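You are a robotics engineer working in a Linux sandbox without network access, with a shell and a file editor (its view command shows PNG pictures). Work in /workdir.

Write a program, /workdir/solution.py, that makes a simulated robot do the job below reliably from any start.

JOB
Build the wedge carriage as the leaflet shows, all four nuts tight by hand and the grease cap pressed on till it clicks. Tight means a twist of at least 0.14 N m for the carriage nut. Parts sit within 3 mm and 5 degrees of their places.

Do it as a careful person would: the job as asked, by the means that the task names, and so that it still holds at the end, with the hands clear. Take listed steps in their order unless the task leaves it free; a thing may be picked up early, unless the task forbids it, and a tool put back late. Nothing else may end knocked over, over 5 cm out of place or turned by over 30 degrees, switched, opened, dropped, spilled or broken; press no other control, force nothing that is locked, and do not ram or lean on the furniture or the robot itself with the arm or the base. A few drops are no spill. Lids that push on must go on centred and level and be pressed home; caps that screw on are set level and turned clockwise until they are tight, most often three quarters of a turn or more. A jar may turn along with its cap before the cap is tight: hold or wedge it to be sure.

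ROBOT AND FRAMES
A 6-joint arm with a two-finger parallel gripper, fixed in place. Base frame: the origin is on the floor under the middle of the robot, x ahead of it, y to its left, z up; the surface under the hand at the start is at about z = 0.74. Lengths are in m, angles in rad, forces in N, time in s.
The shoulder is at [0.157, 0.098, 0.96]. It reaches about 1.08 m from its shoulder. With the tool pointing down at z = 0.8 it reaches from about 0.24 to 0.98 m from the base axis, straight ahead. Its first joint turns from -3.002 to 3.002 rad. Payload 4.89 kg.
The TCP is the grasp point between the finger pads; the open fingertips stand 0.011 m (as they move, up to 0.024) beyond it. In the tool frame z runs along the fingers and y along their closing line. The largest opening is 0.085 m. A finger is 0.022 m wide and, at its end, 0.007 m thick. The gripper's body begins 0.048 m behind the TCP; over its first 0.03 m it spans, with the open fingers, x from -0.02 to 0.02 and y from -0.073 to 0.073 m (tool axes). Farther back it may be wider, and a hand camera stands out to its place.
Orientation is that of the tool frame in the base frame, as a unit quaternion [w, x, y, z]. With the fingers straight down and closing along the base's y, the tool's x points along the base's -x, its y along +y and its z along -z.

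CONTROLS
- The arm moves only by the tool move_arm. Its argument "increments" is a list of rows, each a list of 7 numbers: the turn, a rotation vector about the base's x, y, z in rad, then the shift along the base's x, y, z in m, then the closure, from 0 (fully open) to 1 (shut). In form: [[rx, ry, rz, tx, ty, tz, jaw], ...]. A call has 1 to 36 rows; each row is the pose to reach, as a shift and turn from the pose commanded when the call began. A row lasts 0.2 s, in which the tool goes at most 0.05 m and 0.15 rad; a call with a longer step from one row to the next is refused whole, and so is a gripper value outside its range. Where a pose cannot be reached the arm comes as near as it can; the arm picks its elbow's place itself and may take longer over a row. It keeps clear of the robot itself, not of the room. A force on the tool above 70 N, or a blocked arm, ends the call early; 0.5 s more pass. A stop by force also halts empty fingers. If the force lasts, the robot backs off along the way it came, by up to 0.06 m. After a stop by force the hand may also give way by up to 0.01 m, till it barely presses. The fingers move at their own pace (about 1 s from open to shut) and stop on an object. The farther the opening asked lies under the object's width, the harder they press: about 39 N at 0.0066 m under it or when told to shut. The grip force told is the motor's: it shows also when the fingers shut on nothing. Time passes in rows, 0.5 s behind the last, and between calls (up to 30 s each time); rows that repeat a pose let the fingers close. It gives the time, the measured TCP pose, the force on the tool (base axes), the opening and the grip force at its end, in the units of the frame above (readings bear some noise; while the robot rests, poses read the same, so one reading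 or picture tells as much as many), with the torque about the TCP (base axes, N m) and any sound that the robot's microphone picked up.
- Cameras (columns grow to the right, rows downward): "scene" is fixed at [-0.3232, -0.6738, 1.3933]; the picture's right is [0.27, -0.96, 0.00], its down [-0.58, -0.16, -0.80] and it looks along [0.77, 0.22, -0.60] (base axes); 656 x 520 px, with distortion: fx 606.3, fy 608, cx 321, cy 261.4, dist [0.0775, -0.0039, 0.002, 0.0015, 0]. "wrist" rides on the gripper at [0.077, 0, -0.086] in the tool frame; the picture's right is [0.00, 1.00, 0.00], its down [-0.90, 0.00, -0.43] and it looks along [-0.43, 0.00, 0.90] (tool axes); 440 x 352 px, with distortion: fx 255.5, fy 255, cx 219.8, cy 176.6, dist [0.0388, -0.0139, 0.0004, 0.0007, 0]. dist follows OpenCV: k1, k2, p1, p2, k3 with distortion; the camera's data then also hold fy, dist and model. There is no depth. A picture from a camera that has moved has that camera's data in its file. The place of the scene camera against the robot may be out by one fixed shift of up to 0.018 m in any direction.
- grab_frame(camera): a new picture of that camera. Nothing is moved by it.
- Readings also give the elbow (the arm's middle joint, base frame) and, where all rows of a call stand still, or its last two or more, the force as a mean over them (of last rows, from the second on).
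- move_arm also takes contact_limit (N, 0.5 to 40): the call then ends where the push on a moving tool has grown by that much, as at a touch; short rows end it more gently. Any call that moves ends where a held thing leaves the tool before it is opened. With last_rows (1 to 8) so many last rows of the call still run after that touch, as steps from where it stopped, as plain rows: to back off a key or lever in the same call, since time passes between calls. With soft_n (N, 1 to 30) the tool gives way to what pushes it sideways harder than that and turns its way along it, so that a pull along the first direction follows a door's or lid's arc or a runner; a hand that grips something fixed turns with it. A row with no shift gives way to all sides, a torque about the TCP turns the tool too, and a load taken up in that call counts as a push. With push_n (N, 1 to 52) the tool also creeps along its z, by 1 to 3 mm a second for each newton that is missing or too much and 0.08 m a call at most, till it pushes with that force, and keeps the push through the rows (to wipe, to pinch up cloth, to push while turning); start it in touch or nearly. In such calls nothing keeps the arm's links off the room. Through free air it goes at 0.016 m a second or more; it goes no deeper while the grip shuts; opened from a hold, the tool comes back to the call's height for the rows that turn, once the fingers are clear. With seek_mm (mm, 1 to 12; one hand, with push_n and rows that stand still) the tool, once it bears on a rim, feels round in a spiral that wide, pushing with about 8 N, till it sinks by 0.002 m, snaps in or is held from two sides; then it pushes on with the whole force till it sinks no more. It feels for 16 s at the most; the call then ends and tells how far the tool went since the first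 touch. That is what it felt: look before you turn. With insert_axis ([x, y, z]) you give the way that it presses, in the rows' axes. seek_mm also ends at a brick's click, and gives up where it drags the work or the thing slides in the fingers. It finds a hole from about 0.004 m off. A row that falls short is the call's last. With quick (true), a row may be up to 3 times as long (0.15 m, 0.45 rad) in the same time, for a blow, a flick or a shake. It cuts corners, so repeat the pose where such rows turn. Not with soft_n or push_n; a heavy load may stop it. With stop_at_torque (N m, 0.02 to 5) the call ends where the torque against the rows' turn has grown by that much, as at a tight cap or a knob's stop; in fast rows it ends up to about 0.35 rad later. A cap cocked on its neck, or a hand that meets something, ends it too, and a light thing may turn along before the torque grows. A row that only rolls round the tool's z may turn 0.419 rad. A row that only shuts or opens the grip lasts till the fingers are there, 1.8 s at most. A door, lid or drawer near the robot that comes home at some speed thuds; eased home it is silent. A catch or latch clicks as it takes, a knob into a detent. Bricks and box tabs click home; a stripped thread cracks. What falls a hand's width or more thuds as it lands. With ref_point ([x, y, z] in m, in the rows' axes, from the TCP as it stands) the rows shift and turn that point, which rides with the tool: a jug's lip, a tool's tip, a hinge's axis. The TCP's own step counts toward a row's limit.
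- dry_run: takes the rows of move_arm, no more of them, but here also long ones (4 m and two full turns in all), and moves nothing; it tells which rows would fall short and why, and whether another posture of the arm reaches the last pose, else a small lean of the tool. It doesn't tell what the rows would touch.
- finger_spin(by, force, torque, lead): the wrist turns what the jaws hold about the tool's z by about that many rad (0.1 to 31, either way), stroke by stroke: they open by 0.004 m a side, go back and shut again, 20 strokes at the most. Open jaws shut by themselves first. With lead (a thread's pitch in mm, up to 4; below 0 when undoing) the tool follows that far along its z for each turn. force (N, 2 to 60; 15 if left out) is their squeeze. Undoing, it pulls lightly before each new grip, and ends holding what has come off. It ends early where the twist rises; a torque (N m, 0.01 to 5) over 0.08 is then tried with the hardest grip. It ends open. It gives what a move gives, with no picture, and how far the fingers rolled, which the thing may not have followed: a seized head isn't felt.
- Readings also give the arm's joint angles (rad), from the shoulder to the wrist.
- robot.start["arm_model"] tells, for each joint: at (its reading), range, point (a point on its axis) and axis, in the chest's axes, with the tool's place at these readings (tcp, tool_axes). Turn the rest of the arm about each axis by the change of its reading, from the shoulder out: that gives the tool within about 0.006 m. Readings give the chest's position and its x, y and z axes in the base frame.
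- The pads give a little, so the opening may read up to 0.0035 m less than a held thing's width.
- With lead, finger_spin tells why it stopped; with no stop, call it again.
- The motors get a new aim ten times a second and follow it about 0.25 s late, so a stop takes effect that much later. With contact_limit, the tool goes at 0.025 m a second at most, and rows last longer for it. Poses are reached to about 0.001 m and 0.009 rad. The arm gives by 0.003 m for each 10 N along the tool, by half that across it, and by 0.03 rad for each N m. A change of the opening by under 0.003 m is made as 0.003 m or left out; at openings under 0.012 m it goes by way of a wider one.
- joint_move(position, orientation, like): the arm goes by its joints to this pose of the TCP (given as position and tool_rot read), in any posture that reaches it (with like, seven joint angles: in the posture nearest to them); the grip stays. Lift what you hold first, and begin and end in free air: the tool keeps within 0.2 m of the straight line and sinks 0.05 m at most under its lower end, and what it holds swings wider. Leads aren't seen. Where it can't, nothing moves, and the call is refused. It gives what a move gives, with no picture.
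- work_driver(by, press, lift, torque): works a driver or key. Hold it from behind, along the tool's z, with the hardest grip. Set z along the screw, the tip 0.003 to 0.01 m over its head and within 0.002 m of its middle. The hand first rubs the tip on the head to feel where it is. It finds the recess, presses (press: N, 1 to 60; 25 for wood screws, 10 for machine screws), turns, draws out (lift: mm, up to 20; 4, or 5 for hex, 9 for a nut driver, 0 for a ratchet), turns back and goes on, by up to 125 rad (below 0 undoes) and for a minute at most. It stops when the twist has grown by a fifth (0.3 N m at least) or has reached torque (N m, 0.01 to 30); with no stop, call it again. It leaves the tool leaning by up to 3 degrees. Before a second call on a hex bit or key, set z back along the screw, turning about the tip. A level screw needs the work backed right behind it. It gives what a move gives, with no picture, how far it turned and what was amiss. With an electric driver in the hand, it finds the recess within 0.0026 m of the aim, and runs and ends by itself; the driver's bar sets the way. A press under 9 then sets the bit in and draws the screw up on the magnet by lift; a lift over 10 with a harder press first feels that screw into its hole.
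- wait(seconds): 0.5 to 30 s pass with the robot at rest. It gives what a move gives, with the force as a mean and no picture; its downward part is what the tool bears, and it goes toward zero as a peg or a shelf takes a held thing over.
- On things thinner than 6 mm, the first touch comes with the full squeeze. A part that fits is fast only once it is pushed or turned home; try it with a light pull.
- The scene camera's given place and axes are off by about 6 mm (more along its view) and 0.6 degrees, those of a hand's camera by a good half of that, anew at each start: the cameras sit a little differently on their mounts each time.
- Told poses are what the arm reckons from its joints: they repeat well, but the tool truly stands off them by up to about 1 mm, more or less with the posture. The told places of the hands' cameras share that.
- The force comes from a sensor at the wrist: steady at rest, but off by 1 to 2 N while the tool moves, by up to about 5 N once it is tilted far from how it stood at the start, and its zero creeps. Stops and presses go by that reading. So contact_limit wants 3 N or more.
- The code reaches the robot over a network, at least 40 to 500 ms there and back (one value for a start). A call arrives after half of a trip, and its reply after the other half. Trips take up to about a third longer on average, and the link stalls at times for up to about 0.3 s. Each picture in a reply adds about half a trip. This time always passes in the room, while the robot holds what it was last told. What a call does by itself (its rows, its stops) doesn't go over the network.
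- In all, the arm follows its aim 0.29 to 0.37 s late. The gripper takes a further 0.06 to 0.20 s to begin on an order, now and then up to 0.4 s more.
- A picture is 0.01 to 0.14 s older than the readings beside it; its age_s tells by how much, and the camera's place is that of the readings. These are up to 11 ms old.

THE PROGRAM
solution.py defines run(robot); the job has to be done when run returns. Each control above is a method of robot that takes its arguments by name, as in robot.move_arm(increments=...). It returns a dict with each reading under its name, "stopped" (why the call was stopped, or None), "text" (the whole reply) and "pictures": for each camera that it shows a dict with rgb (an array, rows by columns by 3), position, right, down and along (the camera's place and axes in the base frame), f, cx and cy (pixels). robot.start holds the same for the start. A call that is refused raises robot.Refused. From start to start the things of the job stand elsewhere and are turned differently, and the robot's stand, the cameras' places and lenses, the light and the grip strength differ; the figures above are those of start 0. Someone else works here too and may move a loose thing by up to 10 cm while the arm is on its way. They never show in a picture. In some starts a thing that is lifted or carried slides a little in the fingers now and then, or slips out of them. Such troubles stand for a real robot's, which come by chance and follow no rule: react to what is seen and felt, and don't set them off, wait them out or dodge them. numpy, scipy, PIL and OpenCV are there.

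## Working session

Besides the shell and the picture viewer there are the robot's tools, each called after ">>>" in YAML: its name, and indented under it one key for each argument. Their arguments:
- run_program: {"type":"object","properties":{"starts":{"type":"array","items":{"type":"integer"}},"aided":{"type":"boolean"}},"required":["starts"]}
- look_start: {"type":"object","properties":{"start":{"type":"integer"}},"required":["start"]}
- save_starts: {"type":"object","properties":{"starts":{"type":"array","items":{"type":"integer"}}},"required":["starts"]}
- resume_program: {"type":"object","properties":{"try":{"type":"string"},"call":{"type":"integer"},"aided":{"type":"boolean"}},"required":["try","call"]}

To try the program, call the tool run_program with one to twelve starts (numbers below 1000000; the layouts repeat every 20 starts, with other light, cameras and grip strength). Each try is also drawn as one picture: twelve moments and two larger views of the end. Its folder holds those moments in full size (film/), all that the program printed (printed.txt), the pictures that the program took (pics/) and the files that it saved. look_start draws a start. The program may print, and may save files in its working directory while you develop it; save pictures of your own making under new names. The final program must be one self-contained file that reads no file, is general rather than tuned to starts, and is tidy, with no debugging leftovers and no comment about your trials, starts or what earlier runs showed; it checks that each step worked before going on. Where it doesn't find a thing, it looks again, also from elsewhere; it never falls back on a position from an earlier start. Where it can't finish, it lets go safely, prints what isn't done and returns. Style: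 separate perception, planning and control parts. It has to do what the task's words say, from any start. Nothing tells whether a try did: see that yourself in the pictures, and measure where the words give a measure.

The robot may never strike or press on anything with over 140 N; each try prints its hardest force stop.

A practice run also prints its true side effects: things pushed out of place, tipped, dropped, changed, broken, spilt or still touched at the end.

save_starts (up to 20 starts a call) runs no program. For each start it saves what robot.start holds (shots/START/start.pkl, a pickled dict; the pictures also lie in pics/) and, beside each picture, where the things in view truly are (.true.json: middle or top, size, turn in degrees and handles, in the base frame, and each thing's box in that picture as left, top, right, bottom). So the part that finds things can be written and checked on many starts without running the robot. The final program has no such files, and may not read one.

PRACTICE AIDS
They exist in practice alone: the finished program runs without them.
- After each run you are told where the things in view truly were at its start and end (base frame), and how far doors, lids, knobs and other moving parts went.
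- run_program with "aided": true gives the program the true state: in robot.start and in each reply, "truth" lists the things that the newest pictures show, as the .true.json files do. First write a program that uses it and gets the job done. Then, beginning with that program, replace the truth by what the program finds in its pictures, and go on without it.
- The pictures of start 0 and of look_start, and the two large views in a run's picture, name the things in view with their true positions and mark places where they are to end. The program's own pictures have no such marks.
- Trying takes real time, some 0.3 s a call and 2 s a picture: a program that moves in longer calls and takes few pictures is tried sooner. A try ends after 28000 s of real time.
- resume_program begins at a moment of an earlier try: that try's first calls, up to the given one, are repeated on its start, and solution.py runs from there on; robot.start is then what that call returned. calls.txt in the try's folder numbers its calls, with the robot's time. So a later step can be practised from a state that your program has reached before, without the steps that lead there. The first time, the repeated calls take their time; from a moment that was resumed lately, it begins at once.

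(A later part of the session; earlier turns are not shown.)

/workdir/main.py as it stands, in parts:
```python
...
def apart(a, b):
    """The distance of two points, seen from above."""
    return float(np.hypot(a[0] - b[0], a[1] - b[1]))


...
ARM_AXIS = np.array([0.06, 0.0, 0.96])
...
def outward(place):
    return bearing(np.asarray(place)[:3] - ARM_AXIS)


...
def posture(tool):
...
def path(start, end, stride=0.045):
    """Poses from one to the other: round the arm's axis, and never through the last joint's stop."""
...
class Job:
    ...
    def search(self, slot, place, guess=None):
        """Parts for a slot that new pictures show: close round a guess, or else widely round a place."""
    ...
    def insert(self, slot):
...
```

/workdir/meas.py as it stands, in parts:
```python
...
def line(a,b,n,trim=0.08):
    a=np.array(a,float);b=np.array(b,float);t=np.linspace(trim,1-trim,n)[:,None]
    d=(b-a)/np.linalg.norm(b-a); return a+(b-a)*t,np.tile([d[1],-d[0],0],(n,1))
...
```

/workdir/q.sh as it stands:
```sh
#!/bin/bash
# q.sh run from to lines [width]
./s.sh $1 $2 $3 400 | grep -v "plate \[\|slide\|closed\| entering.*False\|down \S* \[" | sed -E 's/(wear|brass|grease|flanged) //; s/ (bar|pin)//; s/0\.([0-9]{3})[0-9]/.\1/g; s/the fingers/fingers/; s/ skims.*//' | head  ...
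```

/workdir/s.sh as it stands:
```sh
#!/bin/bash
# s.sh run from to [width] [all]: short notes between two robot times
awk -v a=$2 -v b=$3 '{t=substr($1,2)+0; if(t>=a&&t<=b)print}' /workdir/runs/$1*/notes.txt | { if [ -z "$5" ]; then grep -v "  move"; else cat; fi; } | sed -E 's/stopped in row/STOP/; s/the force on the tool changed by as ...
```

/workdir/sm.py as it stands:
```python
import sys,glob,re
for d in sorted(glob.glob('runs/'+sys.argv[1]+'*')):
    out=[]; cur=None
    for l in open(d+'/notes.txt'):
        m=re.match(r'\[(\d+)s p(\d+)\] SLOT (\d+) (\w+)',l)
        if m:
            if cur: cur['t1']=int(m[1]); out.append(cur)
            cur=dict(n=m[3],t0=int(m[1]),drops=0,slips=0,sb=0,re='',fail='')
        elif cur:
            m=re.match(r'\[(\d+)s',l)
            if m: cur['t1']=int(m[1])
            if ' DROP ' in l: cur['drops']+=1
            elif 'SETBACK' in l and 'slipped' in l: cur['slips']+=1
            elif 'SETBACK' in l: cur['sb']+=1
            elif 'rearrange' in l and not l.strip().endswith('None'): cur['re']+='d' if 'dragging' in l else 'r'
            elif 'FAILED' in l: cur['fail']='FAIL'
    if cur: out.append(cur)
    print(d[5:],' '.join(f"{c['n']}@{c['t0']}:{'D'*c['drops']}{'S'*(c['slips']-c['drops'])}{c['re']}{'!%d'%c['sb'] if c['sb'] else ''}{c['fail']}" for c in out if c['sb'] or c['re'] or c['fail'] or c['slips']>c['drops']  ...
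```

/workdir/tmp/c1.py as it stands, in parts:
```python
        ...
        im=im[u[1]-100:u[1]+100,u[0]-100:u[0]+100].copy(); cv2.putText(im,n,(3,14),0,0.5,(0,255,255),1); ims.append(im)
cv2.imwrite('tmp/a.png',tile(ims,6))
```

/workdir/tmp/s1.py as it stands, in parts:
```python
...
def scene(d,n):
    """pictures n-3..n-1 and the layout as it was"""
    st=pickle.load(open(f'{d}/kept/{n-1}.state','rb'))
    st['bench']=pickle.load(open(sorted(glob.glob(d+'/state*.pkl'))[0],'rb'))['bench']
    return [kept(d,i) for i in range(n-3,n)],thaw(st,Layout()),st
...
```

>>> run_program:
  starts: [330,331,335,336,337,339,346]
  aided: true

```text
start 330: the program ran to its end; ended at 3879 s after 1395 calls; force stops 0; side effects: none; picture: runs/026_start330/film.png
truly, at the start (base frame, m): carriage plate middle [0.544, -0.423, 0.769], turned -147.0 degrees; wear pad middle [1.003, -0.358, 0.746], turned 160.0 degrees; dowel pin middle [0.353, -0.885, 0.754], turned 139.0 degrees; brass shim middle [0.426, -0.73, 0.763], turned -45.0 degrees; spacer bar middle [0.741, -0.523, 0.749], turned -173.0 degrees; keeper bar middle [0.785, -0.207, 0.745], turned -122.0 degrees; thick washer middle [0.409, -0.595, 0.764], turned -135.0 degrees; thick washer middle [0.37, -0.634, 0.764], turned -135.0 degrees; wear pad middle [0.839, -0.447, 0.746], turned -176.0 degrees; dowel pin middle [0.323, -0.852, 0.754], turned -178.0 degrees; brass shim middle [0.465, -0.769, 0.763], turned -45.0 degrees; spacer bar middle [0.7, -0.24, 0.749], turned 34.0 degrees; keeper bar middle [0.88, -0.099, 0.745], turned 39.0 degrees; thick washer middle [0.33, -0.674, 0.764], turned -135.0 degrees; thick washer middle [0.291, -0.713, 0.764], turned -135.0 degrees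; flanged bush middle [0.605, -0.595, 0.751], turned -54.0 degrees
truly, at the end (base frame, m): carriage plate middle [0.544, -0.423, 0.769], turned -147.0 degrees; wear pad middle [0.47, -0.441, 0.757], turned -147.0 degrees; brass shim middle [0.44, -0.461, 0.757], turned 33.0 degrees; spacer bar middle [0.44, -0.461, 0.766], turned -147.0 degrees; keeper bar middle [0.447, -0.456, 0.78], turned -147.0 degrees; thick washer middle [0.414, -0.42, 0.787], turned -110.0 degrees; thick washer middle [0.466, -0.501, 0.787], turned -123.0 degrees; wear pad middle [0.591, -0.363, 0.757], turned -147.0 degrees; brass shim middle [0.621, -0.343, 0.757], turned 33.0 degrees; spacer bar middle [0.621, -0.343, 0.766], turned 33.0 degrees; keeper bar middle [0.614, -0.348, 0.78], turned 33.0 degrees; thick washer middle [0.647, -0.383, 0.787], turned -97.0 degrees; thick washer middle [0.595, -0.302, 0.787], turned 56.0 degrees; flanged bush middle [0.585, -0.486, 0.752], turned 91.0 degrees; carriage nut middle [0.595, -0.303, 0.795], turned -29.0 degrees; carriage nut middle [0.414, -0.42, 0.795], turned 31.0 degrees

start 331: the program ran to its end; ended at 3481 s after 1335 calls; force stops 0; side effects: none; picture: runs/026_start331/film.png
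truly, at the start (base frame, m): carriage plate middle [0.545, -0.415, 0.769], turned -136.0 degrees; wear pad middle [0.72, -0.326, 0.746], turned 17.0 degrees; dowel pin middle [0.153, -0.65, 0.754], turned 76.0 degrees; brass shim middle [0.388, -0.734, 0.763], turned -44.0 degrees; spacer bar middle [0.689, -0.204, 0.749], turned 128.0 degrees; keeper bar middle [0.923, -0.233, 0.745], turned -22.0 degrees; thick washer middle [0.368, -0.598, 0.764], turned -134.0 degrees; thick washer middle [0.329, -0.639, 0.764], turned -134.0 degrees; wear pad middle [0.802, -0.296, 0.746], turned -124.0 degrees; dowel pin middle [0.62, -0.581, 0.754], turned -16.0 degrees; brass shim middle [0.427, -0.771, 0.763], turned -44.0 degrees; spacer bar middle [0.62, -0.16, 0.749], turned -52.0 degrees; keeper bar middle [0.831, -0.071, 0.745], turned 81.0 degrees; thick washer middle [0.291, -0.679, 0.764], turned -134.0 degrees; thick washer middle [0.252, -0.72, 0.764], turned -134.0 degrees; flanged bush middle [0.521, -0.629, 0.751], turned -136.0 degrees
truly, at the end (base frame, m): carriage plate middle [0.545, -0.416, 0.769], turned -136.0 degrees; wear pad middle [0.476, -0.447, 0.757], turned -136.0 degrees; brass shim middle [0.449, -0.472, 0.757], turned 44.0 degrees; spacer bar middle [0.606, -0.323, 0.766], turned -137.0 degrees; keeper bar middle [0.6, -0.328, 0.78], turned 43.0 degrees; thick washer middle [0.417, -0.437, 0.787], turned 110.0 degrees; thick washer middle [0.639, -0.357, 0.787], turned -160.0 degrees; wear pad middle [0.58, -0.348, 0.757], turned 44.0 degrees; spacer bar middle [0.45, -0.472, 0.766], turned -136.0 degrees; keeper bar middle [0.455, -0.466, 0.78], turned -136.0 degrees; thick washer middle [0.483, -0.507, 0.787], turned 29.0 degrees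; flanged bush middle [0.597, -0.47, 0.752], turned -170.0 degrees; carriage nut middle [0.416, -0.437, 0.795], turned 159.0 degrees; carriage nut middle [0.483, -0.507, 0.795], turned -7.0 degrees; carriage nut middle [0.639, -0.358, 0.795], turned 37.0 degrees; grease cap middle [0.571, -0.495, 0.767], turned -78.0 degrees

start 335: the program ran to its end; ended at 5875 s after 1885 calls; force stops 0; side effects: none; picture: runs/026_start335/film.png
truly, at the start (base frame, m): carriage plate middle [0.551, -0.523, 0.769], turned 127.0 degrees; wear pad middle [0.695, -0.155, 0.746], turned -151.0 degrees; dowel pin middle [0.433, -0.605, 0.754], turned -179.0 degrees; brass shim middle [0.356, -0.73, 0.763], turned -45.0 degrees; spacer bar middle [0.488, -0.324, 0.749], turned -49.0 degrees; keeper bar middle [0.953, -0.355, 0.745], turned -16.0 degrees; thick washer middle [0.339, -0.595, 0.764], turned -135.0 degrees; thick washer middle [0.299, -0.634, 0.764], turned -135.0 degrees; wear pad middle [0.847, -0.507, 0.746], turned -150.0 degrees; dowel pin middle [0.526, -0.765, 0.754], turned 25.0 degrees; brass shim middle [0.394, -0.769, 0.763], turned -45.0 degrees; spacer bar middle [0.64, -0.314, 0.749], turned -18.0 degrees; keeper bar middle [0.905, -0.178, 0.745], turned 151.0 degrees; thick washer middle [0.26, -0.674, 0.764], turned -135.0 degrees; thick washer middle [0.22, -0.713, 0.764], turned -135.0 degrees; flanged bush middle [0.323, -0.436, 0.751], turned 83.0 degrees
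truly, at the end (base frame, m): carriage plate middle [0.551, -0.524, 0.769], turned 127.0 degrees; wear pad middle [0.527, -0.451, 0.757], turned 127.0 degrees; spacer bar middle [0.636, -0.595, 0.766], turned -53.0 degrees; keeper bar middle [0.631, -0.588, 0.78], turned -53.0 degrees; thick washer middle [0.598, -0.623, 0.787], turned -166.0 degrees; thick washer middle [0.468, -0.451, 0.787], turned -118.0 degrees; wear pad middle [0.614, -0.566, 0.757], turned 127.0 degrees; brass shim middle [0.636, -0.595, 0.757], turned -53.0 degrees; spacer bar middle [0.506, -0.422, 0.766], turned -53.0 degrees; keeper bar middle [0.511, -0.429, 0.78], turned 127.0 degrees; thick washer middle [0.544, -0.393, 0.787], turned -118.0 degrees; thick washer middle [0.674, -0.565, 0.787], turned 93.0 degrees; flanged bush middle [0.491, -0.569, 0.752], turned 153.0 degrees; carriage nut middle [0.544, -0.393, 0.795], turned 93.0 degrees; carriage nut middle [0.674, -0.566, 0.795], turned 35.0 degrees; carriage nut middle [0.467, -0.451, 0.795], turned -30.0 degrees
FAILED 16 nut

start 336: the program ran to its end; ended at 2532 s after 1171 calls; force stops 0; side effects: none; picture: runs/026_start336/film.png
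truly, at the start (base frame, m): carriage plate middle [0.456, -0.484, 0.769], turned -135.0 degrees; wear pad middle [0.49, -0.228, 0.746], turned 153.0 degrees; dowel pin middle [0.552, -0.645, 0.754], turned -153.0 degrees; brass shim middle [0.304, -0.741, 0.763], turned -47.0 degrees; spacer bar middle [0.802, -0.307, 0.749], turned -122.0 degrees; keeper bar middle [0.628, -0.168, 0.745], turned -152.0 degrees; thick washer middle [0.291, -0.605, 0.764], turned -137.0 degrees; thick washer middle [0.25, -0.643, 0.764], turned -137.0 degrees; wear pad middle [0.713, -0.413, 0.746], turned -116.0 degrees; dowel pin middle [0.152, -0.53, 0.754], turned -165.0 degrees; brass shim middle [0.341, -0.78, 0.763], turned -47.0 degrees; spacer bar middle [0.616, -0.29, 0.749], turned 53.0 degrees; keeper bar middle [0.771, -0.073, 0.745], turned -166.0 degrees; thick washer middle [0.209, -0.681, 0.764], turned -137.0 degrees; thick washer middle [0.168, -0.72, 0.764], turned -137.0 degrees; flanged bush middle [0.387, -0.628, 0.756], turned -49.0 degrees
truly, at the end (base frame, m): carriage plate middle [0.456, -0.484, 0.769], turned -135.0 degrees; wear pad middle [0.489, -0.416, 0.757], turned -135.0 degrees; dowel pin middle [0.362, -0.543, 0.758], turned 76.0 degrees; brass shim middle [0.339, -0.634, 0.755], turned 15.0 degrees; spacer bar middle [0.802, -0.307, 0.749], turned -122.0 degrees; keeper bar middle [0.628, -0.168, 0.745], turned -152.0 degrees; thick washer middle [0.291, -0.605, 0.764], turned -137.0 degrees; thick washer middle [0.25, -0.643, 0.764], turned -137.0 degrees; wear pad middle [0.387, -0.517, 0.757], turned 45.0 degrees; dowel pin middle [0.515, -0.391, 0.758], turned 148.0 degrees; brass shim middle [0.515, -0.39, 0.757], turned -134.0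 degrees; spacer bar middle [0.616, -0.29, 0.749], turned 53.0 degrees; keeper bar middle [0.771, -0.073, 0.745], turned -166.0 degrees; thick washer middle [0.209, -0.681, 0.764], turned -137.0 degrees; thick washer middle [0.168, -0.72, 0.764], turned -137.0 degrees; flanged bush middle [0.646, -0.527, 0.756], turned 174.0 degrees
FAILED 5 brass shim
FAILED 18 flanged bush

start 337: the program ran to its end; ended at 4318 s after 1955 calls; force stops 0; side effects: none; picture: runs/026_start337/film.png
truly, at the start (base frame, m): carriage plate middle [0.416, -0.472, 0.769], turned -131.0 degrees; wear pad middle [0.621, -0.244, 0.746], turned -39.0 degrees; dowel pin middle [0.347, -0.346, 0.754], turned -177.0 degrees; brass shim middle [0.214, -0.66, 0.763], turned -45.0 degrees; spacer bar middle [0.472, -0.241, 0.749], turned -152.0 degrees; keeper bar middle [0.696, -0.349, 0.745], turned 61.0 degrees; thick washer middle [0.197, -0.524, 0.764], turned -135.0 degrees; thick washer middle [0.158, -0.564, 0.764], turned -135.0 degrees; wear pad middle [0.702, -0.099, 0.746], turned 55.0 degrees; dowel pin middle [0.249, -0.757, 0.754], turned 146.0 degrees; brass shim middle [0.252, -0.698, 0.763], turned -45.0 degrees; spacer bar middle [0.522, -0.169, 0.749], turned -137.0 degrees; keeper bar middle [0.562, -0.04, 0.745], turned 144.0 degrees; thick washer middle [0.118, -0.603, 0.764], turned -135.0 degrees; thick washer middle [0.078, -0.643, 0.764], turned -135.0 degrees; flanged bush middle [0.117, -0.687, 0.765], turned 152.0 degrees
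truly, at the end (base frame, m): carriage plate middle [0.416, -0.472, 0.769], turned -131.0 degrees; wear pad middle [0.444, -0.401, 0.757], turned -131.0 degrees; keeper bar middle [0.463, -0.38, 0.78], turned 49.0 degrees; thick washer middle [0.431, -0.342, 0.787], turned 152.0 degrees; thick washer middle [0.504, -0.405, 0.787], turned -58.0 degrees; wear pad middle [0.349, -0.51, 0.757], turned 49.0 degrees; spacer bar middle [0.468, -0.374, 0.766], turned 49.0 degrees; keeper bar middle [0.332, -0.53, 0.78], turned -131.0 degrees; thick washer middle [0.362, -0.569, 0.787], turned 71.0 degrees; flanged bush middle [0.473, -0.521, 0.752], turned -147.0 degrees; carriage nut middle [0.432, -0.342, 0.795], turned -74.0 degrees; carriage nut middle [0.504, -0.405, 0.795], turned -18.0 degrees; carriage nut middle [-0.004, -0.582, 0.748], turned 55.0 degrees; carriage nut middle [-0.043, -0.595, 0.745], turned 38.0 degrees; grease cap middle [0.449, -0.548, 0.767], turned -143.0 degrees; leaflet middle [0.561, -0.64, 0.873], turned -135.0 degrees
solution.py:2265: RuntimeWarning: invalid value encountered in arccos
  f"-> lean{np.arccos(-landing[2, 2]) / DEG:.0f} roll{np.arcsin(landing[2, 1]) / DEG:.0f} tilt{held.at(landing).tilt / DEG:.0f} low{(held.at(landing).corners[:, 2].min() - BENCH_Z) * 1000:.1f} at{np.round(landing[:2, 3], 3)}")
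FAILED 16 nut
FAILED 17 nut

start 339: the program ran to its end; ended at 3783 s after 1493 calls; force stops 0; side effects: none; picture: runs/026_start339/film.png
truly, at the start (base frame, m): carriage plate middle [0.436, -0.426, 0.769], turned 52.0 degrees; wear pad middle [0.684, -0.518, 0.746], turned 144.0 degrees; dowel pin middle [0.433, -0.899, 0.754], turned -102.0 degrees; brass shim middle [0.249, -0.766, 0.763], turned -45.0 degrees; spacer bar middle [0.505, -0.628, 0.749], turned -63.0 degrees; keeper bar middle [0.638, -0.264, 0.745], turned -135.0 degrees; thick washer middle [0.233, -0.63, 0.764], turned -135.0 degrees; thick washer middle [0.193, -0.67, 0.764], turned -135.0 degrees; wear pad middle [0.742, -0.411, 0.746], turned 19.0 degrees; dowel pin middle [0.247, -0.511, 0.754], turned -134.0 degrees; brass shim middle [0.288, -0.804, 0.763], turned -45.0 degrees; spacer bar middle [0.582, -0.312, 0.749], turned 49.0 degrees; keeper bar middle [0.771, -0.214, 0.745], turned 71.0 degrees; thick washer middle [0.153, -0.709, 0.764], turned -135.0 degrees; thick washer middle [0.114, -0.749, 0.764], turned -135.0 degrees; flanged bush middle [0.325, -0.84, 0.751], turned -143.0 degrees
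truly, at the end (base frame, m): carriage plate middle [0.437, -0.426, 0.769], turned 52.0 degrees; wear pad middle [0.501, -0.386, 0.757], turned -128.0 degrees; brass shim middle [0.39, -0.527, 0.757], turned -128.0 degrees; spacer bar middle [0.523, -0.357, 0.766], turned 52.0 degrees; keeper bar middle [0.518, -0.363, 0.78], turned 52.0 degrees; thick washer middle [0.351, -0.496, 0.787], turned -52.0 degrees; thick washer middle [0.486, -0.328, 0.787], turned -84.0 degrees; wear pad middle [0.411, -0.498, 0.757], turned 52.0 degrees; brass shim middle [0.524, -0.358, 0.757], turned 52.0 degrees; spacer bar middle [0.389, -0.527, 0.766], turned 52.0 degrees; keeper bar middle [0.394, -0.52, 0.78], turned -128.0 degrees; thick washer middle [0.561, -0.387, 0.787], turned 74.0 degrees; thick washer middle [0.427, -0.556, 0.787], turned -47.0 degrees; flanged bush middle [0.378, -0.38, 0.752], turned 175.0 degrees; carriage nut middle [0.352, -0.497, 0.795], turned -17.0 degrees; carriage nut middle [0.561, -0.387, 0.795], turned 167.0 degrees

start 346: the program ran to its end; ended at 5112 s after 2053 calls; force stops 0; side effects: wc cap on the floor; picture: runs/026_start346/film.png
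truly, at the start (base frame, m): carriage plate middle [0.466, -0.515, 0.769], turned -124.0 degrees; wear pad middle [0.634, -0.357, 0.746], turned -29.0 degrees; dowel pin middle [0.147, -0.797, 0.754], turned 39.0 degrees; brass shim middle [0.297, -0.738, 0.763], turned -44.0 degrees; spacer bar middle [0.638, -0.171, 0.749], turned -158.0 degrees; keeper bar middle [0.785, -0.131, 0.745], turned -163.0 degrees; thick washer middle [0.279, -0.603, 0.764], turned -134.0 degrees; thick washer middle [0.239, -0.643, 0.764], turned -134.0 degrees; wear pad middle [0.756, -0.458, 0.746], turned -36.0 degrees; dowel pin middle [0.346, -0.423, 0.754], turned 44.0 degrees; brass shim middle [0.336, -0.776, 0.763], turned -44.0 degrees; spacer bar middle [0.451, -0.249, 0.749], turned 146.0 degrees; keeper bar middle [0.561, -0.281, 0.745], turned -47.0 degrees; thick washer middle [0.2, -0.683, 0.764], turned -134.0 degrees; thick washer middle [0.161, -0.723, 0.764], turned -134.0 degrees; flanged bush middle [0.299, -0.388, 0.751], turned -16.0 degrees
truly, at the end (base frame, m): carriage plate middle [0.466, -0.515, 0.769], turned -124.0 degrees; wear pad middle [0.405, -0.561, 0.757], turned 56.0 degrees; spacer bar middle [0.386, -0.591, 0.766], turned -124.0 degrees; keeper bar middle [0.502, -0.418, 0.78], turned 56.0 degrees; thick washer middle [0.466, -0.384, 0.787], turned 136.0 degrees; thick washer middle [0.345, -0.564, 0.787], turned -78.0 degrees; wear pad middle [0.486, -0.441, 0.757], turned 56.0 degrees; brass shim middle [0.385, -0.591, 0.757], turned 56.0 degrees; keeper bar middle [0.39, -0.584, 0.78], turned -124.0 degrees; thick washer middle [0.425, -0.617, 0.787], turned -56.0 degrees; thick washer middle [0.546, -0.438, 0.787], turned -147.0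 degrees; flanged bush middle [0.529, -0.557, 0.752], turned 111.0 degrees; carriage nut middle [0.466, -0.385, 0.795], turned 53.0 degrees; carriage nut middle [0.346, -0.564, 0.795], turned -69.0 degrees; carriage nut middle [0.546, -0.438, 0.795], turned -71.0 degrees; leaflet middle [0.633, -0.781, 0.873], turned -120.0 degrees
FAILED 17 nut
FAILED 19 grease cap
```

```bash
cd /workdir; python sm.py 026; ./q.sh 026_start336 0 3000 400 200 | awk '/SLOT 5/{f=1} f' | grep -v "reached\|picked" | head -40
```

```text
026_start330 1@269:Dd 2@394:Drr 3@595:D!1 4@773:Dr 5@926:DSSSddd!3 10@1688:Dr 15@2273:S 16@2523:!1 17@3130:DS 18@3411:DDrrr 19@3752:Dd | drops 16 slots 20 end 3879
026_start331 3@484:Dr 4@665:Dr 5@822:Dd 12@1511:Dr!1 13@1699:Dr!5 15@2213:DS 18@3011:Drr 19@3242:DDrr | drops 17 slots 20 end 3481
026_start335 0@144:Dd 2@394:Drr 5@756:Dddddr 6@1056:Ddddr 8@1379:d 14@1834:Drr!1 15@2193:S 16@2495:drrddrdr!12FAIL 17@4985:Dr!1 18@5618:Dr | drops 13 slots 20 end 5875
026_start336 0@138:Dr 1@308:Dr 2@454:Ddr 3@659:Drr 4@852:DSrr 5@1103:Dd!11FAIL 18@1474:Drrrr!2FAIL | drops 8 slots 8 end 2532
026_start337 2@290:Drr 3@506:Drr!1 5@860:DDSr 8@1271:S 13@1671:Dr 14@1808:Dr 15@2096:DS 16@2456:r!2FAIL 17@3031:d!1FAIL 18@3594:DDrrrrr!1 19@4040:Drrrr | drops 16 slots 20 end 4317
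026_start339 1@282:!1 2@436:D!1 3@576:Dr 4@761:Dr 5@925:Dr 6@1085:Dr 8@1348:Dr 14@1983:Sr!1 15@2366:Dr 16@2662:Dr 19@3373:Drrrrrrr | drops 17 slots 20 end 3783
026_start346 1@236:Dr 4@589:Dr 11@1349:Dd 14@1624:Dr!1 15@1996:DS 16@2397:r 17@2656:rrrrrrdrd!9FAIL 18@4282:Drr 19@4571:DDFAIL | drops 15 slots 20 end 5112
[1103s p139] SLOT 5 shim real 1173 cpu 148
[1117s p142] search shim 0.08 0.97@0(.303,-.740,.762) 0.58@0(.303,-.740,.754) TRUE (.304,-.741,.763)@0
[1140s p143] DROP shim 2.00@49(.339,-.590,.844)
[1140s p143] SETBACK the shim has slipped out of fingers 
[1153s p146] search shim 0.19 0.92@0(.331,-.619,.754) 0.55@0(.331,-.619,.762) TRUE (.331,-.619,.755)@0 (.515,-.390,.757)@180
[1164s p149] search shim 0.08 0.90@0(.331,-.619,.754) 0.53@0(.331,-.619,.762) TRUE (.331,-.619,.755)@0
[1164s p149] rearrange shim dragging (array([ .331, -.619, .779]), array([ 0.009 , -.015, 0. ]))
[1179s p149] dragged [ 8. -15. -5.] of [ 9. -16. 0.] [-3.2 4.5 12.9]
[1193s p152] search shim 0.08 0.89@0(.339,-.634,.754) 0.53@0(.339,-.634,.762) TRUE (.339,-.634,.755)@0
[1193s p152] rearrange shim dragging None
[1193s p152] rearrange shim regrasp None
[1193s p152] SETBACK the shim can't be taken where it lies 
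[1205s p155] search shim 0.08 0.88@0(.339,-.634,.754) 0.52@0(.339,-.634,.762) TRUE (.339,-.634,.755)@0
[1205s p155] rearrange shim dragging None
[1205s p155] rearrange shim regrasp None
[1205s p155] SETBACK the shim can't be taken where it lies 
[1217s p158] search shim 0.08 0.91@0(.339,-.634,.754) 0.53@0(.339,-.634,.762) TRUE (.339,-.634,.755)@0
[1217s p158] rearrange shim regrasp None
[1217s p158] rearrange shim dragging None
[1217s p158] SETBACK the shim can't be taken where it lies 
[1229s p161] search shim 0.08 0.90@0(.339,-.634,.754) 0.53@0(.339,-.634,.762) TRUE (.339,-.634,.755)@0
[1229s p161] rearrange shim dragging None
[1229s p161] rearrange shim regrasp None
[1229s p161] SETBACK the shim can't be taken where it lies 
[1241s p164] search shim 0.08 0.88@0(.339,-.634,.754) 0.52@0(.339,-.634,.762) TRUE (.339,-.634,.755)@0
[1241s p164] rearrange shim dragging None
[1241s p164] rearrange shim regrasp None
[1241s p164] SETBACK the shim can't be taken where it lies 
[1253s p167] search shim 0.08 0.91@0(.339,-.634,.754) 0.53@0(.339,-.634,.762) TRUE (.339,-.634,.755)@0
[1253s p167] rearrange shim regrasp None
[1253s p167] rearrange shim dragging None
[1253s p167] SETBACK the shim can't be taken where it lies 
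[1265s p170] search shim 0.08 0.90@0(.339,-.634,.754) 0.53@0(.339,-.634,.762) TRUE (.339,-.634,.755)@0
[1265s p170] rearrange shim dragging None
[1265s p170] rearrange shim regrasp None
[1265s p170] SETBACK the shim can't be taken where it lies 
[1277s p173] search shim 0.08 0.89@0(.339,-.634,.754) 0.52@0(.339,-.634,.762) TRUE (.339,-.634,.755)@0
[1277s p173] rearrange shim dragging None
[1277s p173] rearrange shim regrasp None
[1277s p173] SETBACK the shim can't be taken where it lies 
```

```bash
cd /workdir; ./q.sh 026_start337 2456 3594 70 210 | grep -v "reached\|picked\|spin" | cut -c1-210 | head -48
```

```text
[2456s p279] touch True 0.3 [-1.7 -1.3 0.8]
[2456s p279] SLOT 16 nut real 3676 cpu 195
[2457s p279] search nut 0.06 TRUE 
[2457s p279] search nut 0.19 TRUE 
[2523s p302] bush 0.84(0.117,-0.687,0.765) L0.28(0.103,-0.701,0.756) L0.20(0.005,-0.746,0.756)
[2523s p302] nut 0.80(-0.044,-0.594,0.745) L0.73(-0.004,-0.581,0.748) L0.50(0.008,-0.579,0.762) L0.33(0.497,-1.001,0.748)
[2523s p302] cap 0.92(0.008,-0.751,0.746) L0.34(0.128,-0.676,0.760) L0.24(0.107,-0.701,0.761)
[2523s p302] search nut 0.06 TRUE 
[2523s p302] search nut 0.19 TRUE 
[2523s p302] search nut 0.06 TRUE 
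[2523s p302] search nut 0.19 TRUE 
[2593s p325] bush 0.85(0.117,-0.687,0.765) L0.21(0.012,-0.748,0.756)
[2593s p325] nut 0.87(-0.044,-0.595,0.745) L0.54(-0.006,-0.580,0.748) L0.37(0.001,-0.586,0.762) L0.25(-0.165,-0.663,0.748)
[2593s p325] cap L0.95(0.008,-0.750,0.747) 0.32(0.108,-0.674,0.760) L0.28(0.103,-0.683,0.761)
[2593s p325] search nut 0.06 TRUE 
[2593s p325] search nut 0.19 TRUE 
[2593s p325] search nut 0.06 TRUE 
[2593s p325] search nut 0.19 TRUE 
[2614s p328] search nut 0.19 0.60@62(.296,-.471,.765) 0.47@81(.398,-.364,.775) TRUE 
[2631s p331] search nut 0.06 TRUE 
[2647s p334] search nut 0.06 0.46@73(.395,-.363,.764) TRUE 
[2665s p337] search nut 0.19 0.81@57(.389,-.365,.769) 0.55@78(.241,-.252,.749) 0.41@65(.165,-.216,.751) TRUE 
[2680s p340] search nut 0.06 0.47@71(.396,-.364,.763) TRUE 
[2680s p340] rearrange nut regrasp w10 open24 lean19 roll19 mid[ 7. 0. 24.] -> lean50 roll-50 tilt140 low4.3 at[ 0.29 -0.353]
[2703s p340] SETBACK the nut isn't between fingers as it should be 
[2716s p343] search nut 0.06 0.45@77(.402,-.354,.766) TRUE 
[2732s p346] search nut 0.19 0.42@75(.246,-.217,.747) TRUE 
[2732s p346] search nut 0.06 TRUE 
[2801s p369] bush 0.86(0.117,-0.687,0.765) L0.28(0.103,-0.701,0.756) L0.18(0.006,-0.745,0.756)
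[2801s p369] nut 0.84(-0.044,-0.594,0.745) L0.72(-0.003,-0.581,0.748) L0.49(0.009,-0.578,0.762) L0.37(0.492,-1.002,0.748)
[2801s p369] cap 0.97(0.008,-0.751,0.746) L0.27(0.116,-0.705,0.760) 0.25(0.125,-0.672,0.760)
[2801s p369] search nut 0.06 TRUE 
[2801s p369] search nut 0.19 TRUE 
[2801s p369] search nut 0.06 TRUE 
[2801s p369] search nut 0.19 TRUE 
[2872s p392] bush 0.86(0.117,-0.687,0.765) L0.17(0.013,-0.750,0.756)
[2872s p392] nut 0.84(-0.044,-0.595,0.745) L0.62(-0.005,-0.580,0.748) L0.33(0.002,-0.587,0.762)
[2872s p392] cap L0.93(0.008,-0.751,0.747) L0.30(0.109,-0.673,0.761) L0.19(0.017,-0.752,0.746)
[2872s p392] search nut 0.06 TRUE 
[2872s p392] search nut 0.19 TRUE 
[2872s p392] search nut 0.06 TRUE 
[2872s p392] search nut 0.19 TRUE 
[2892s p395] search nut 0.19 0.55@58(.393,-.555,.767) 0.46@82(.401,-.357,.764) TRUE 
[2909s p398] search nut 0.06 TRUE 
[2924s p401] search nut 0.06 0.62@71(.402,-.357,.763) TRUE 
[2924s p401] rearrange nut regrasp None
[2924s p401] rearrange nut dragging None
[2924s p401] SETBACK the nut can't be taken where it lies 
```

```bash
cd /workdir; cat x4.py | tail -40; ls runs | tail -32; python - <<'E'
import pickle,glob,json,numpy as np
for s in sorted(glob.glob('shots/*'),key=lambda s:int(s.split('/')[1]))[:20]:
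    T=[]
    for f in glob.glob(s+'/pics/*scene.true.json')+glob.glob(s+'/*scene.true.json'):
        j=json.load(open(f)); T=j['things'] if isinstance(j,dict) else j
    st=pickle.load(open(s+'/start.pkl','rb'))
    b=[(round(float(np.arctan2(t['centre'][1],t['centre'][0]-0.06)),2),t['name'][-8:]) for t in T if 'centre' in t]
    print(s,sorted(b)[:3])
E
```

```text
def run(robot):
    import pickle
    arm = Arm(robot)
    rng = np.random.default_rng(1)
    out = []
    for n in range(1500):
        direction = rng.uniform(-1.9, 0.4)
        lean = rng.uniform(0.2, 1.05) * heading(rng.uniform(0, 6.28))
        tool = make_pose(polar(rng.uniform(0.33, 0.8), direction, rng.uniform(0.755, 0.8)), tool_axes(direction + rng.uniform(-2, 2), lean))
        if not reachable(tool):
            continue
        poses = path(arm.aim, shifted(tool, 0.08 * UP), 0.045)
        poses = poses[::-3][::-1] + [shifted(tool, 0.04 * UP), tool]
        start = arm.aim
        rows = [[*turn_of(pose[:3, :3] @ start[:3, :3].T).tolist(), *(pose - start)[:3, 3].tolist(), 0.0] for pose in poses]
        try:
            r = robot.dry_run(increments=rows)
        except robot.Refused as e:
            print("refused", e)
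            continue
        out.append((tool, len(rows), r))
        if n < 6:
            print({k: v for k, v in r.items() if k != "pictures"})
    pickle.dump(out, open("dry.pkl", "wb"))
018_start200
019_start208
019_start210
019_start213
019_start214
019_start215
019_start216
020_start100
020_start102
021_start301
021_start305
021_start306
021_start309
021_start317
021_start319
022_start305
023_start317
024_start322
024_start323
024_start324
024_start326
024_start328
024_start333
024_start334
025_start324
026_start330
026_start331
026_start335
026_start336
026_start337
026_start339
026_start346
shots/0 [(-1.44, 'owel pin'), (-1.39, 'k washer'), (-1.32, 'k washer')]
shots/1 [(-1.58, 'owel pin'), (-1.51, 'ged bush'), (-1.49, 'k washer')]
shots/2 [(-1.43, 'k washer'), (-1.36, 'k washer'), (-1.28, 'k washer')]
shots/3 [(-1.48, 'owel pin'), (-1.39, 'ged bush'), (-1.39, 'owel pin')]
shots/4 [(-1.37, 'k washer'), (-1.29, 'k washer'), (-1.2, 'k washer')]
shots/5 [(-1.59, 'ged bush'), (-1.44, 'k washer'), (-1.36, 'k washer')]
shots/6 [(-1.46, 'owel pin'), (-1.43, 'k washer'), (-1.37, 'k washer')]
shots/7 [(-1.56, 'ged bush'), (-1.49, 'k washer'), (-1.48, 'owel pin')]
shots/8 [(-1.41, 'k washer'), (-1.38, 'owel pin'), (-1.34, 'k washer')]
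shots/9 [(-1.5, 'owel pin'), (-1.4, 'ged bush'), (-1.34, 'k washer')]
shots/10 [(-1.27, 'owel pin'), (-1.26, 'k washer'), (-1.25, 'owel pin')]
shots/11 [(-1.43, 'owel pin'), (-1.31, 'k washer'), (-1.24, 'k washer')]
shots/12 [(-1.59, 'owel pin'), (-1.43, 'k washer'), (-1.36, 'k washer')]
shots/13 [(-1.18, 'k washer'), (-1.1, 'k washer'), (-1.1, 'owel pin')]
shots/14 [(-0.92, 'owel pin'), (-0.73, 'k washer'), (-0.72, 'ged bush')]
shots/15 [(-1.35, 'k washer'), (-1.28, 'k washer'), (-1.21, 'k washer')]
shots/16 [(-1.42, 'k washer'), (-1.4, 'owel pin'), (-1.36, 'k washer')]
shots/17 [(-1.54, 'k washer'), (-1.49, 'ged bush'), (-1.47, 'k washer')]
shots/18 [(-1.48, 'k washer'), (-1.45, 'owel pin'), (-1.41, 'k washer')]
shots/19 [(-1.5, 'k washer'), (-1.44, 'k washer'), (-1.37, 'k washer')]
```

```bash
cd /workdir; python - <<'E'
import pickle,glob,sys,os
sys.path.insert(0,'/workdir')
from main import *
seen={}
for f in sorted(glob.glob('runs/0[12]*/state0.pkl')):
    d=f.split('/')[1]; n=int(d.split('start')[1])%20
    try: st=pickle.load(open(f,'rb'))
    except Exception as e: continue
    L=sorted([(round(outward(p[:3,3]),2),round(apart(p[:3,3],ARM_AXIS),2),k[:5]) for k,p,w in st['loose'] if w>0.6])
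    seen[n]=(d,L[:4],max(l[1] for l in L),min(l[1] for l in L))
for n in sorted(seen): print(n,*seen[n])
print(glob.glob('runs/*/dry.pkl'))
out=pickle.load(open(glob.glob('runs/*/dry.pkl')[-1],'rb'))
print(len(out)); print(out[0][2]['text'][:400])
R=[(posture(t).swing,'short' in r['text'] or 'reach' in r['text'],r['text'][:300]) for t,n,r in out]
import collections
print(collections.Counter(re for _,_,re in [(0,0,__import__('re').sub(r'[-\d.]+','#',r[2])[:200]) for r in R]).most_common(5))
E
ls runs/022_start305 runs/023_start317
```

```text
0 017_start200 [(-1.56, 0.65, 'nut'), (-1.44, 0.76, 'dowel'), (-1.39, 0.69, 'washe'), (-1.35, 0.53, 'nut')] 0.88 0.46
1 021_start301 [(-1.71, 0.71, 'nut'), (-1.58, 0.82, 'dowel'), (-1.51, 0.6, 'flang'), (-1.49, 0.66, 'nut')] 0.86 0.48
2 024_start322 [(-1.6, 0.67, 'nut'), (-1.52, 0.55, 'nut'), (-1.43, 0.6, 'greas'), (-1.43, 0.65, 'washe')] 0.77 0.44
3 024_start323 [(-1.66, 0.55, 'nut'), (-1.48, 0.62, 'dowel'), (-1.46, 0.65, 'greas'), (-1.42, 0.5, 'nut')] 0.79 0.34
4 024_start324 [(-1.57, 0.6, 'nut'), (-1.4, 0.69, 'greas'), (-1.37, 0.62, 'washe'), (-1.36, 0.51, 'nut')] 0.83 0.44
5 021_start305 [(-1.59, 0.57, 'flang'), (-1.57, 0.68, 'greas'), (-1.49, 0.48, 'nut'), (-1.47, 0.57, 'nut')] 0.75 0.38
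6 026_start346 [(-1.65, 0.65, 'nut'), (-1.47, 0.68, 'greas'), (-1.46, 0.8, 'dowel'), (-1.43, 0.73, 'washe')] 0.83 0.46
8 024_start328 [(-1.53, 0.67, 'nut'), (-1.46, 0.8, 'greas'), (-1.43, 0.64, 'nut'), (-1.41, 0.76, 'washe')] 0.96 0.52
9 021_start309 [(-1.5, 0.76, 'dowel'), (-1.4, 0.86, 'flang'), (-1.34, 0.75, 'washe'), (-1.28, 0.73, 'washe')] 0.91 0.56
10 026_start330 [(-1.43, 0.75, 'nut'), (-1.33, 0.9, 'greas'), (-1.3, 0.63, 'nut'), (-1.27, 0.89, 'dowel')] 0.93 0.56
11 026_start331 [(-1.44, 0.8, 'nut'), (-1.43, 0.66, 'dowel'), (-1.37, 0.61, 'nut'), (-1.31, 0.74, 'washe')] 0.89 0.55
13 024_start333 [(-1.3, 0.57, 'nut'), (-1.28, 0.73, 'greas'), (-1.18, 0.72, 'washe'), (-1.1, 0.7, 'washe')] 0.94 0.49
14 024_start334 [(-0.92, 0.58, 'dowel'), (-0.89, 0.62, 'greas'), (-0.85, 0.5, 'nut'), (-0.79, 0.47, 'nut')] 0.7 0.35
15 026_start335 [(-1.49, 0.66, 'nut'), (-1.45, 0.78, 'greas'), (-1.35, 0.73, 'washe'), (-1.33, 0.65, 'nut')] 0.96 0.51
16 026_start336 [(-1.53, 0.63, 'nut'), (-1.42, 0.73, 'washe'), (-1.42, 0.84, 'greas'), (-1.4, 0.54, 'dowel')] 0.84 0.49
17 026_start337 [(-1.74, 0.6, 'nut'), (-1.64, 0.75, 'greas'), (-1.54, 0.64, 'washe'), (-1.49, 0.69, 'flang')] 0.78 0.41
19 026_start339 [(-1.62, 0.67, 'nut'), (-1.61, 0.81, 'greas'), (-1.5, 0.59, 'nut'), (-1.5, 0.75, 'washe')] 0.97 0.54
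['runs/022_start305/dry.pkl']
1463
every row is in reach
[('every row is in reach', 1261), ("would fall short: row #, #, # (row #: the arm would meet the robot's body; short by # m and # rad; no clear posture reaches the last pose from here; it does with the tool turned by [#, #, #] rad about", 45), ("would fall short: row #, #, #, # (row #: the arm would meet the robot's body; short by # m and # rad; no clear posture reaches the last pose from here; it does with the tool turned by [#, #, #] rad ab", 34), ('would fall short: row #, #, # (row #: joint # at its end (# is at the shoulder); short by # m and # rad; another posture of the arm reaches the last pose)', 19), ("would fall short: row #, #, # (row #: the arm would meet the robot's body; short by # m and # rad; another posture of the arm reaches the last pose)", 15)]
runs/022_start305:
calls.txt
dry.pkl
film
film.png
pics
printed.txt
solution.py

runs/023_start317:
calls.txt
film
film.png
kept
notes.txt
pics
printed.txt
solution.py
state0.pkl
```

View /workdir/runs/026_start337/film.png

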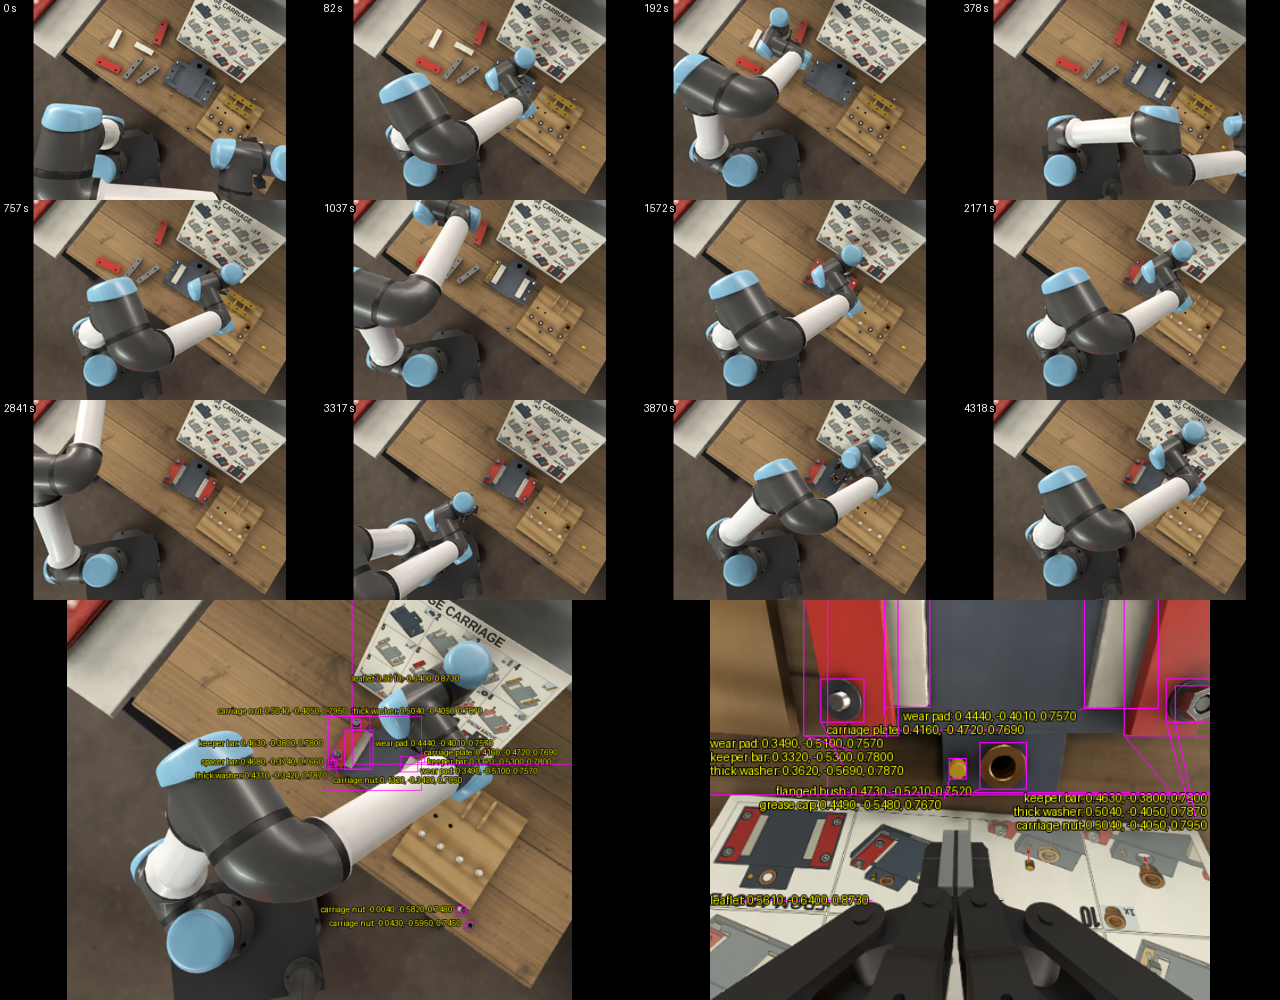

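```bash
cd /workdir; python - <<'E'
import pickle,glob,sys,os,re,collections
sys.path.insert(0,'/workdir')
from main import *
out=pickle.load(open('runs/022_start305/dry.pkl','rb'))
rows=[]
for t,n,r in out:
    x=r['text']; why='ok' if 'every row' in x else re.search(r'row \d+: ([^;(]*)',x)[1]
    rows.append((posture(t).swing,why,apart(t[:3,3],ARM_AXIS),x))
for lo in np.arange(-2.5,-1.5,0.05):
    c=collections.Counter(w for s,w,d,x in rows if lo<=s<lo+0.05 and d>0.45)
    if c: print(round(lo,2),dict(c))
print([x for s,w,d,x in rows if s<-1.95 and d>0.5][:3])
st=pickle.load(open('shots/17/start.pkl','rb'))
for j in st['arm_model']['joints'] if 'joints' in st['arm_model'] else st['arm_model']: print(j)
print(st['text'][:600])
E
```

```text
-2.4 {"the arm would meet the robot's body": 1}
-2.3 {"the arm would meet the robot's body": 6}
-2.25 {"the arm would meet the robot's body": 8}
-2.2 {"the arm would meet the robot's body": 6}
-2.15 {"the arm would meet the robot's body": 12, 'ok': 1}
-2.1 {'ok': 1, "the arm would meet the robot's body": 7}
-2.05 {"the arm would meet the robot's body": 19, 'ok': 1}
-2.0 {"the arm would meet the robot's body": 9, 'ok': 6, 'joint 6 at its end ': 3}
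-1.95 {"the arm would meet the robot's body": 5, 'ok': 7}
-1.9 {'ok': 25, 'joint 6 at its end ': 4, "the arm would meet the robot's body": 1}
-1.85 {'ok': 24, "the arm would meet the robot's body": 1, 'joint 6 at its end ': 1}
-1.8 {'ok': 18, "the arm would meet the robot's body": 1, 'joint 6 at its end ': 2}
-1.75 {'ok': 26, 'joint 6 at its end ': 3}
-1.7 {'ok': 20}
-1.65 {'joint 6 at its end ': 1, 'ok': 19}
-1.6 {'ok': 24, 'joint 6 at its end ': 1}
-1.55 {'ok': 24, 'joint 6 at its end ': 1}
["would fall short: row 5, 6, 7 (row 5: the arm would meet the robot's body; short by 0.126 m and 0.209 rad; another posture of the arm reaches the last pose)", "would fall short: row 4, 5, 6 (row 4: the arm would meet the robot's body; short by 0.047 m and 0.14 rad; no clear posture reaches the last pose from here; it does with the tool turned by [-0.087, 0.227, -0.105] rad about the base axes)", "would fall short: row 5, 6, 7, 8 (row 5: the arm would meet the robot's body; short by 0.048 m and 0.14 rad; another posture of the arm reaches the last pose)"]
at
range
point
axis
slides
tcp
tool_axes
time: 0.0
position: [0.2921, -0.3899, 0.9811]
tool_rot: [0.001, 0.001, 1.0, 0.001]
contact_force: [0.0, 0.0, 0.0]
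moment: [0.0, 0.0, 0.0]
width: 0.0851
finger_force: 0.1
joint angles: [-1.333, -0.056, 0.0, 2.049, 1.993, 1.569, -1.333]
elbow: [0.061, 0.0251, 1.3839]
chest position: [-0.0002, -0.0, 0.9599]
chest axes: [[1.0, -0.0002, 0.0], [0.0002, 1.0, 0.0], [0.0, 0.0, 1.0]]
```

```bash
cd /workdir; python - <<'E'
import pickle,glob,sys,os,re,collections
sys.path.insert(0,'/workdir')
from main import *
out=pickle.load(open('runs/022_start305/dry.pkl','rb'))
im=np.full((900,900,3),255,np.uint8)
P=lambda p:(int(600+p[0]*1000),int(50-p[1]*1000))
for t,n,r in out:
    x=r['text']; a=posture(t)
    if a.swing>-1.7 or 'joint 6' in x or 'joint' in x: continue
    ok='every row' in x
    last=not ok and str(n) in re.match(r'would fall short: row ([\d, ]+)',x)[1].replace(',',' ').split()
    col=(0,160,0) if ok else (0,0,255) if last else (255,160,0)
    cv2.circle(im,P(a.joints[2]),3,col,-1)
for v in np.arange(-0.6,0.31,0.1): cv2.line(im,P((v,0)),P((v,-0.85)),(220,220,220)); cv2.putText(im,f'{v:.1f}',P((v,0.01)),0,0.4,(0,0,0))
for v in np.arange(-0.8,0.01,0.1): cv2.line(im,P((-0.6,v)),P((0.3,v)),(220,220,220)); cv2.putText(im,f'{v:.1f}',P((-0.58,v)),0,0.4,(0,0,0))
cv2.imwrite('tmp/a.png',im[:,:])
for s in (0,1,3,5,17): print(s,pickle.load(open(f'shots/{s}/start.pkl','rb'))['pictures']['scene']['position'])
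E
```

```text
0 [-0.3232 -0.6738  1.3933]
1 [ 0.3108 -0.144   1.8625]
3 [ 0.1435 -0.0429  1.8065]
5 [ 0.2616 -0.017   1.7958]
17 [-0.1599 -0.1896  2.1222]
```

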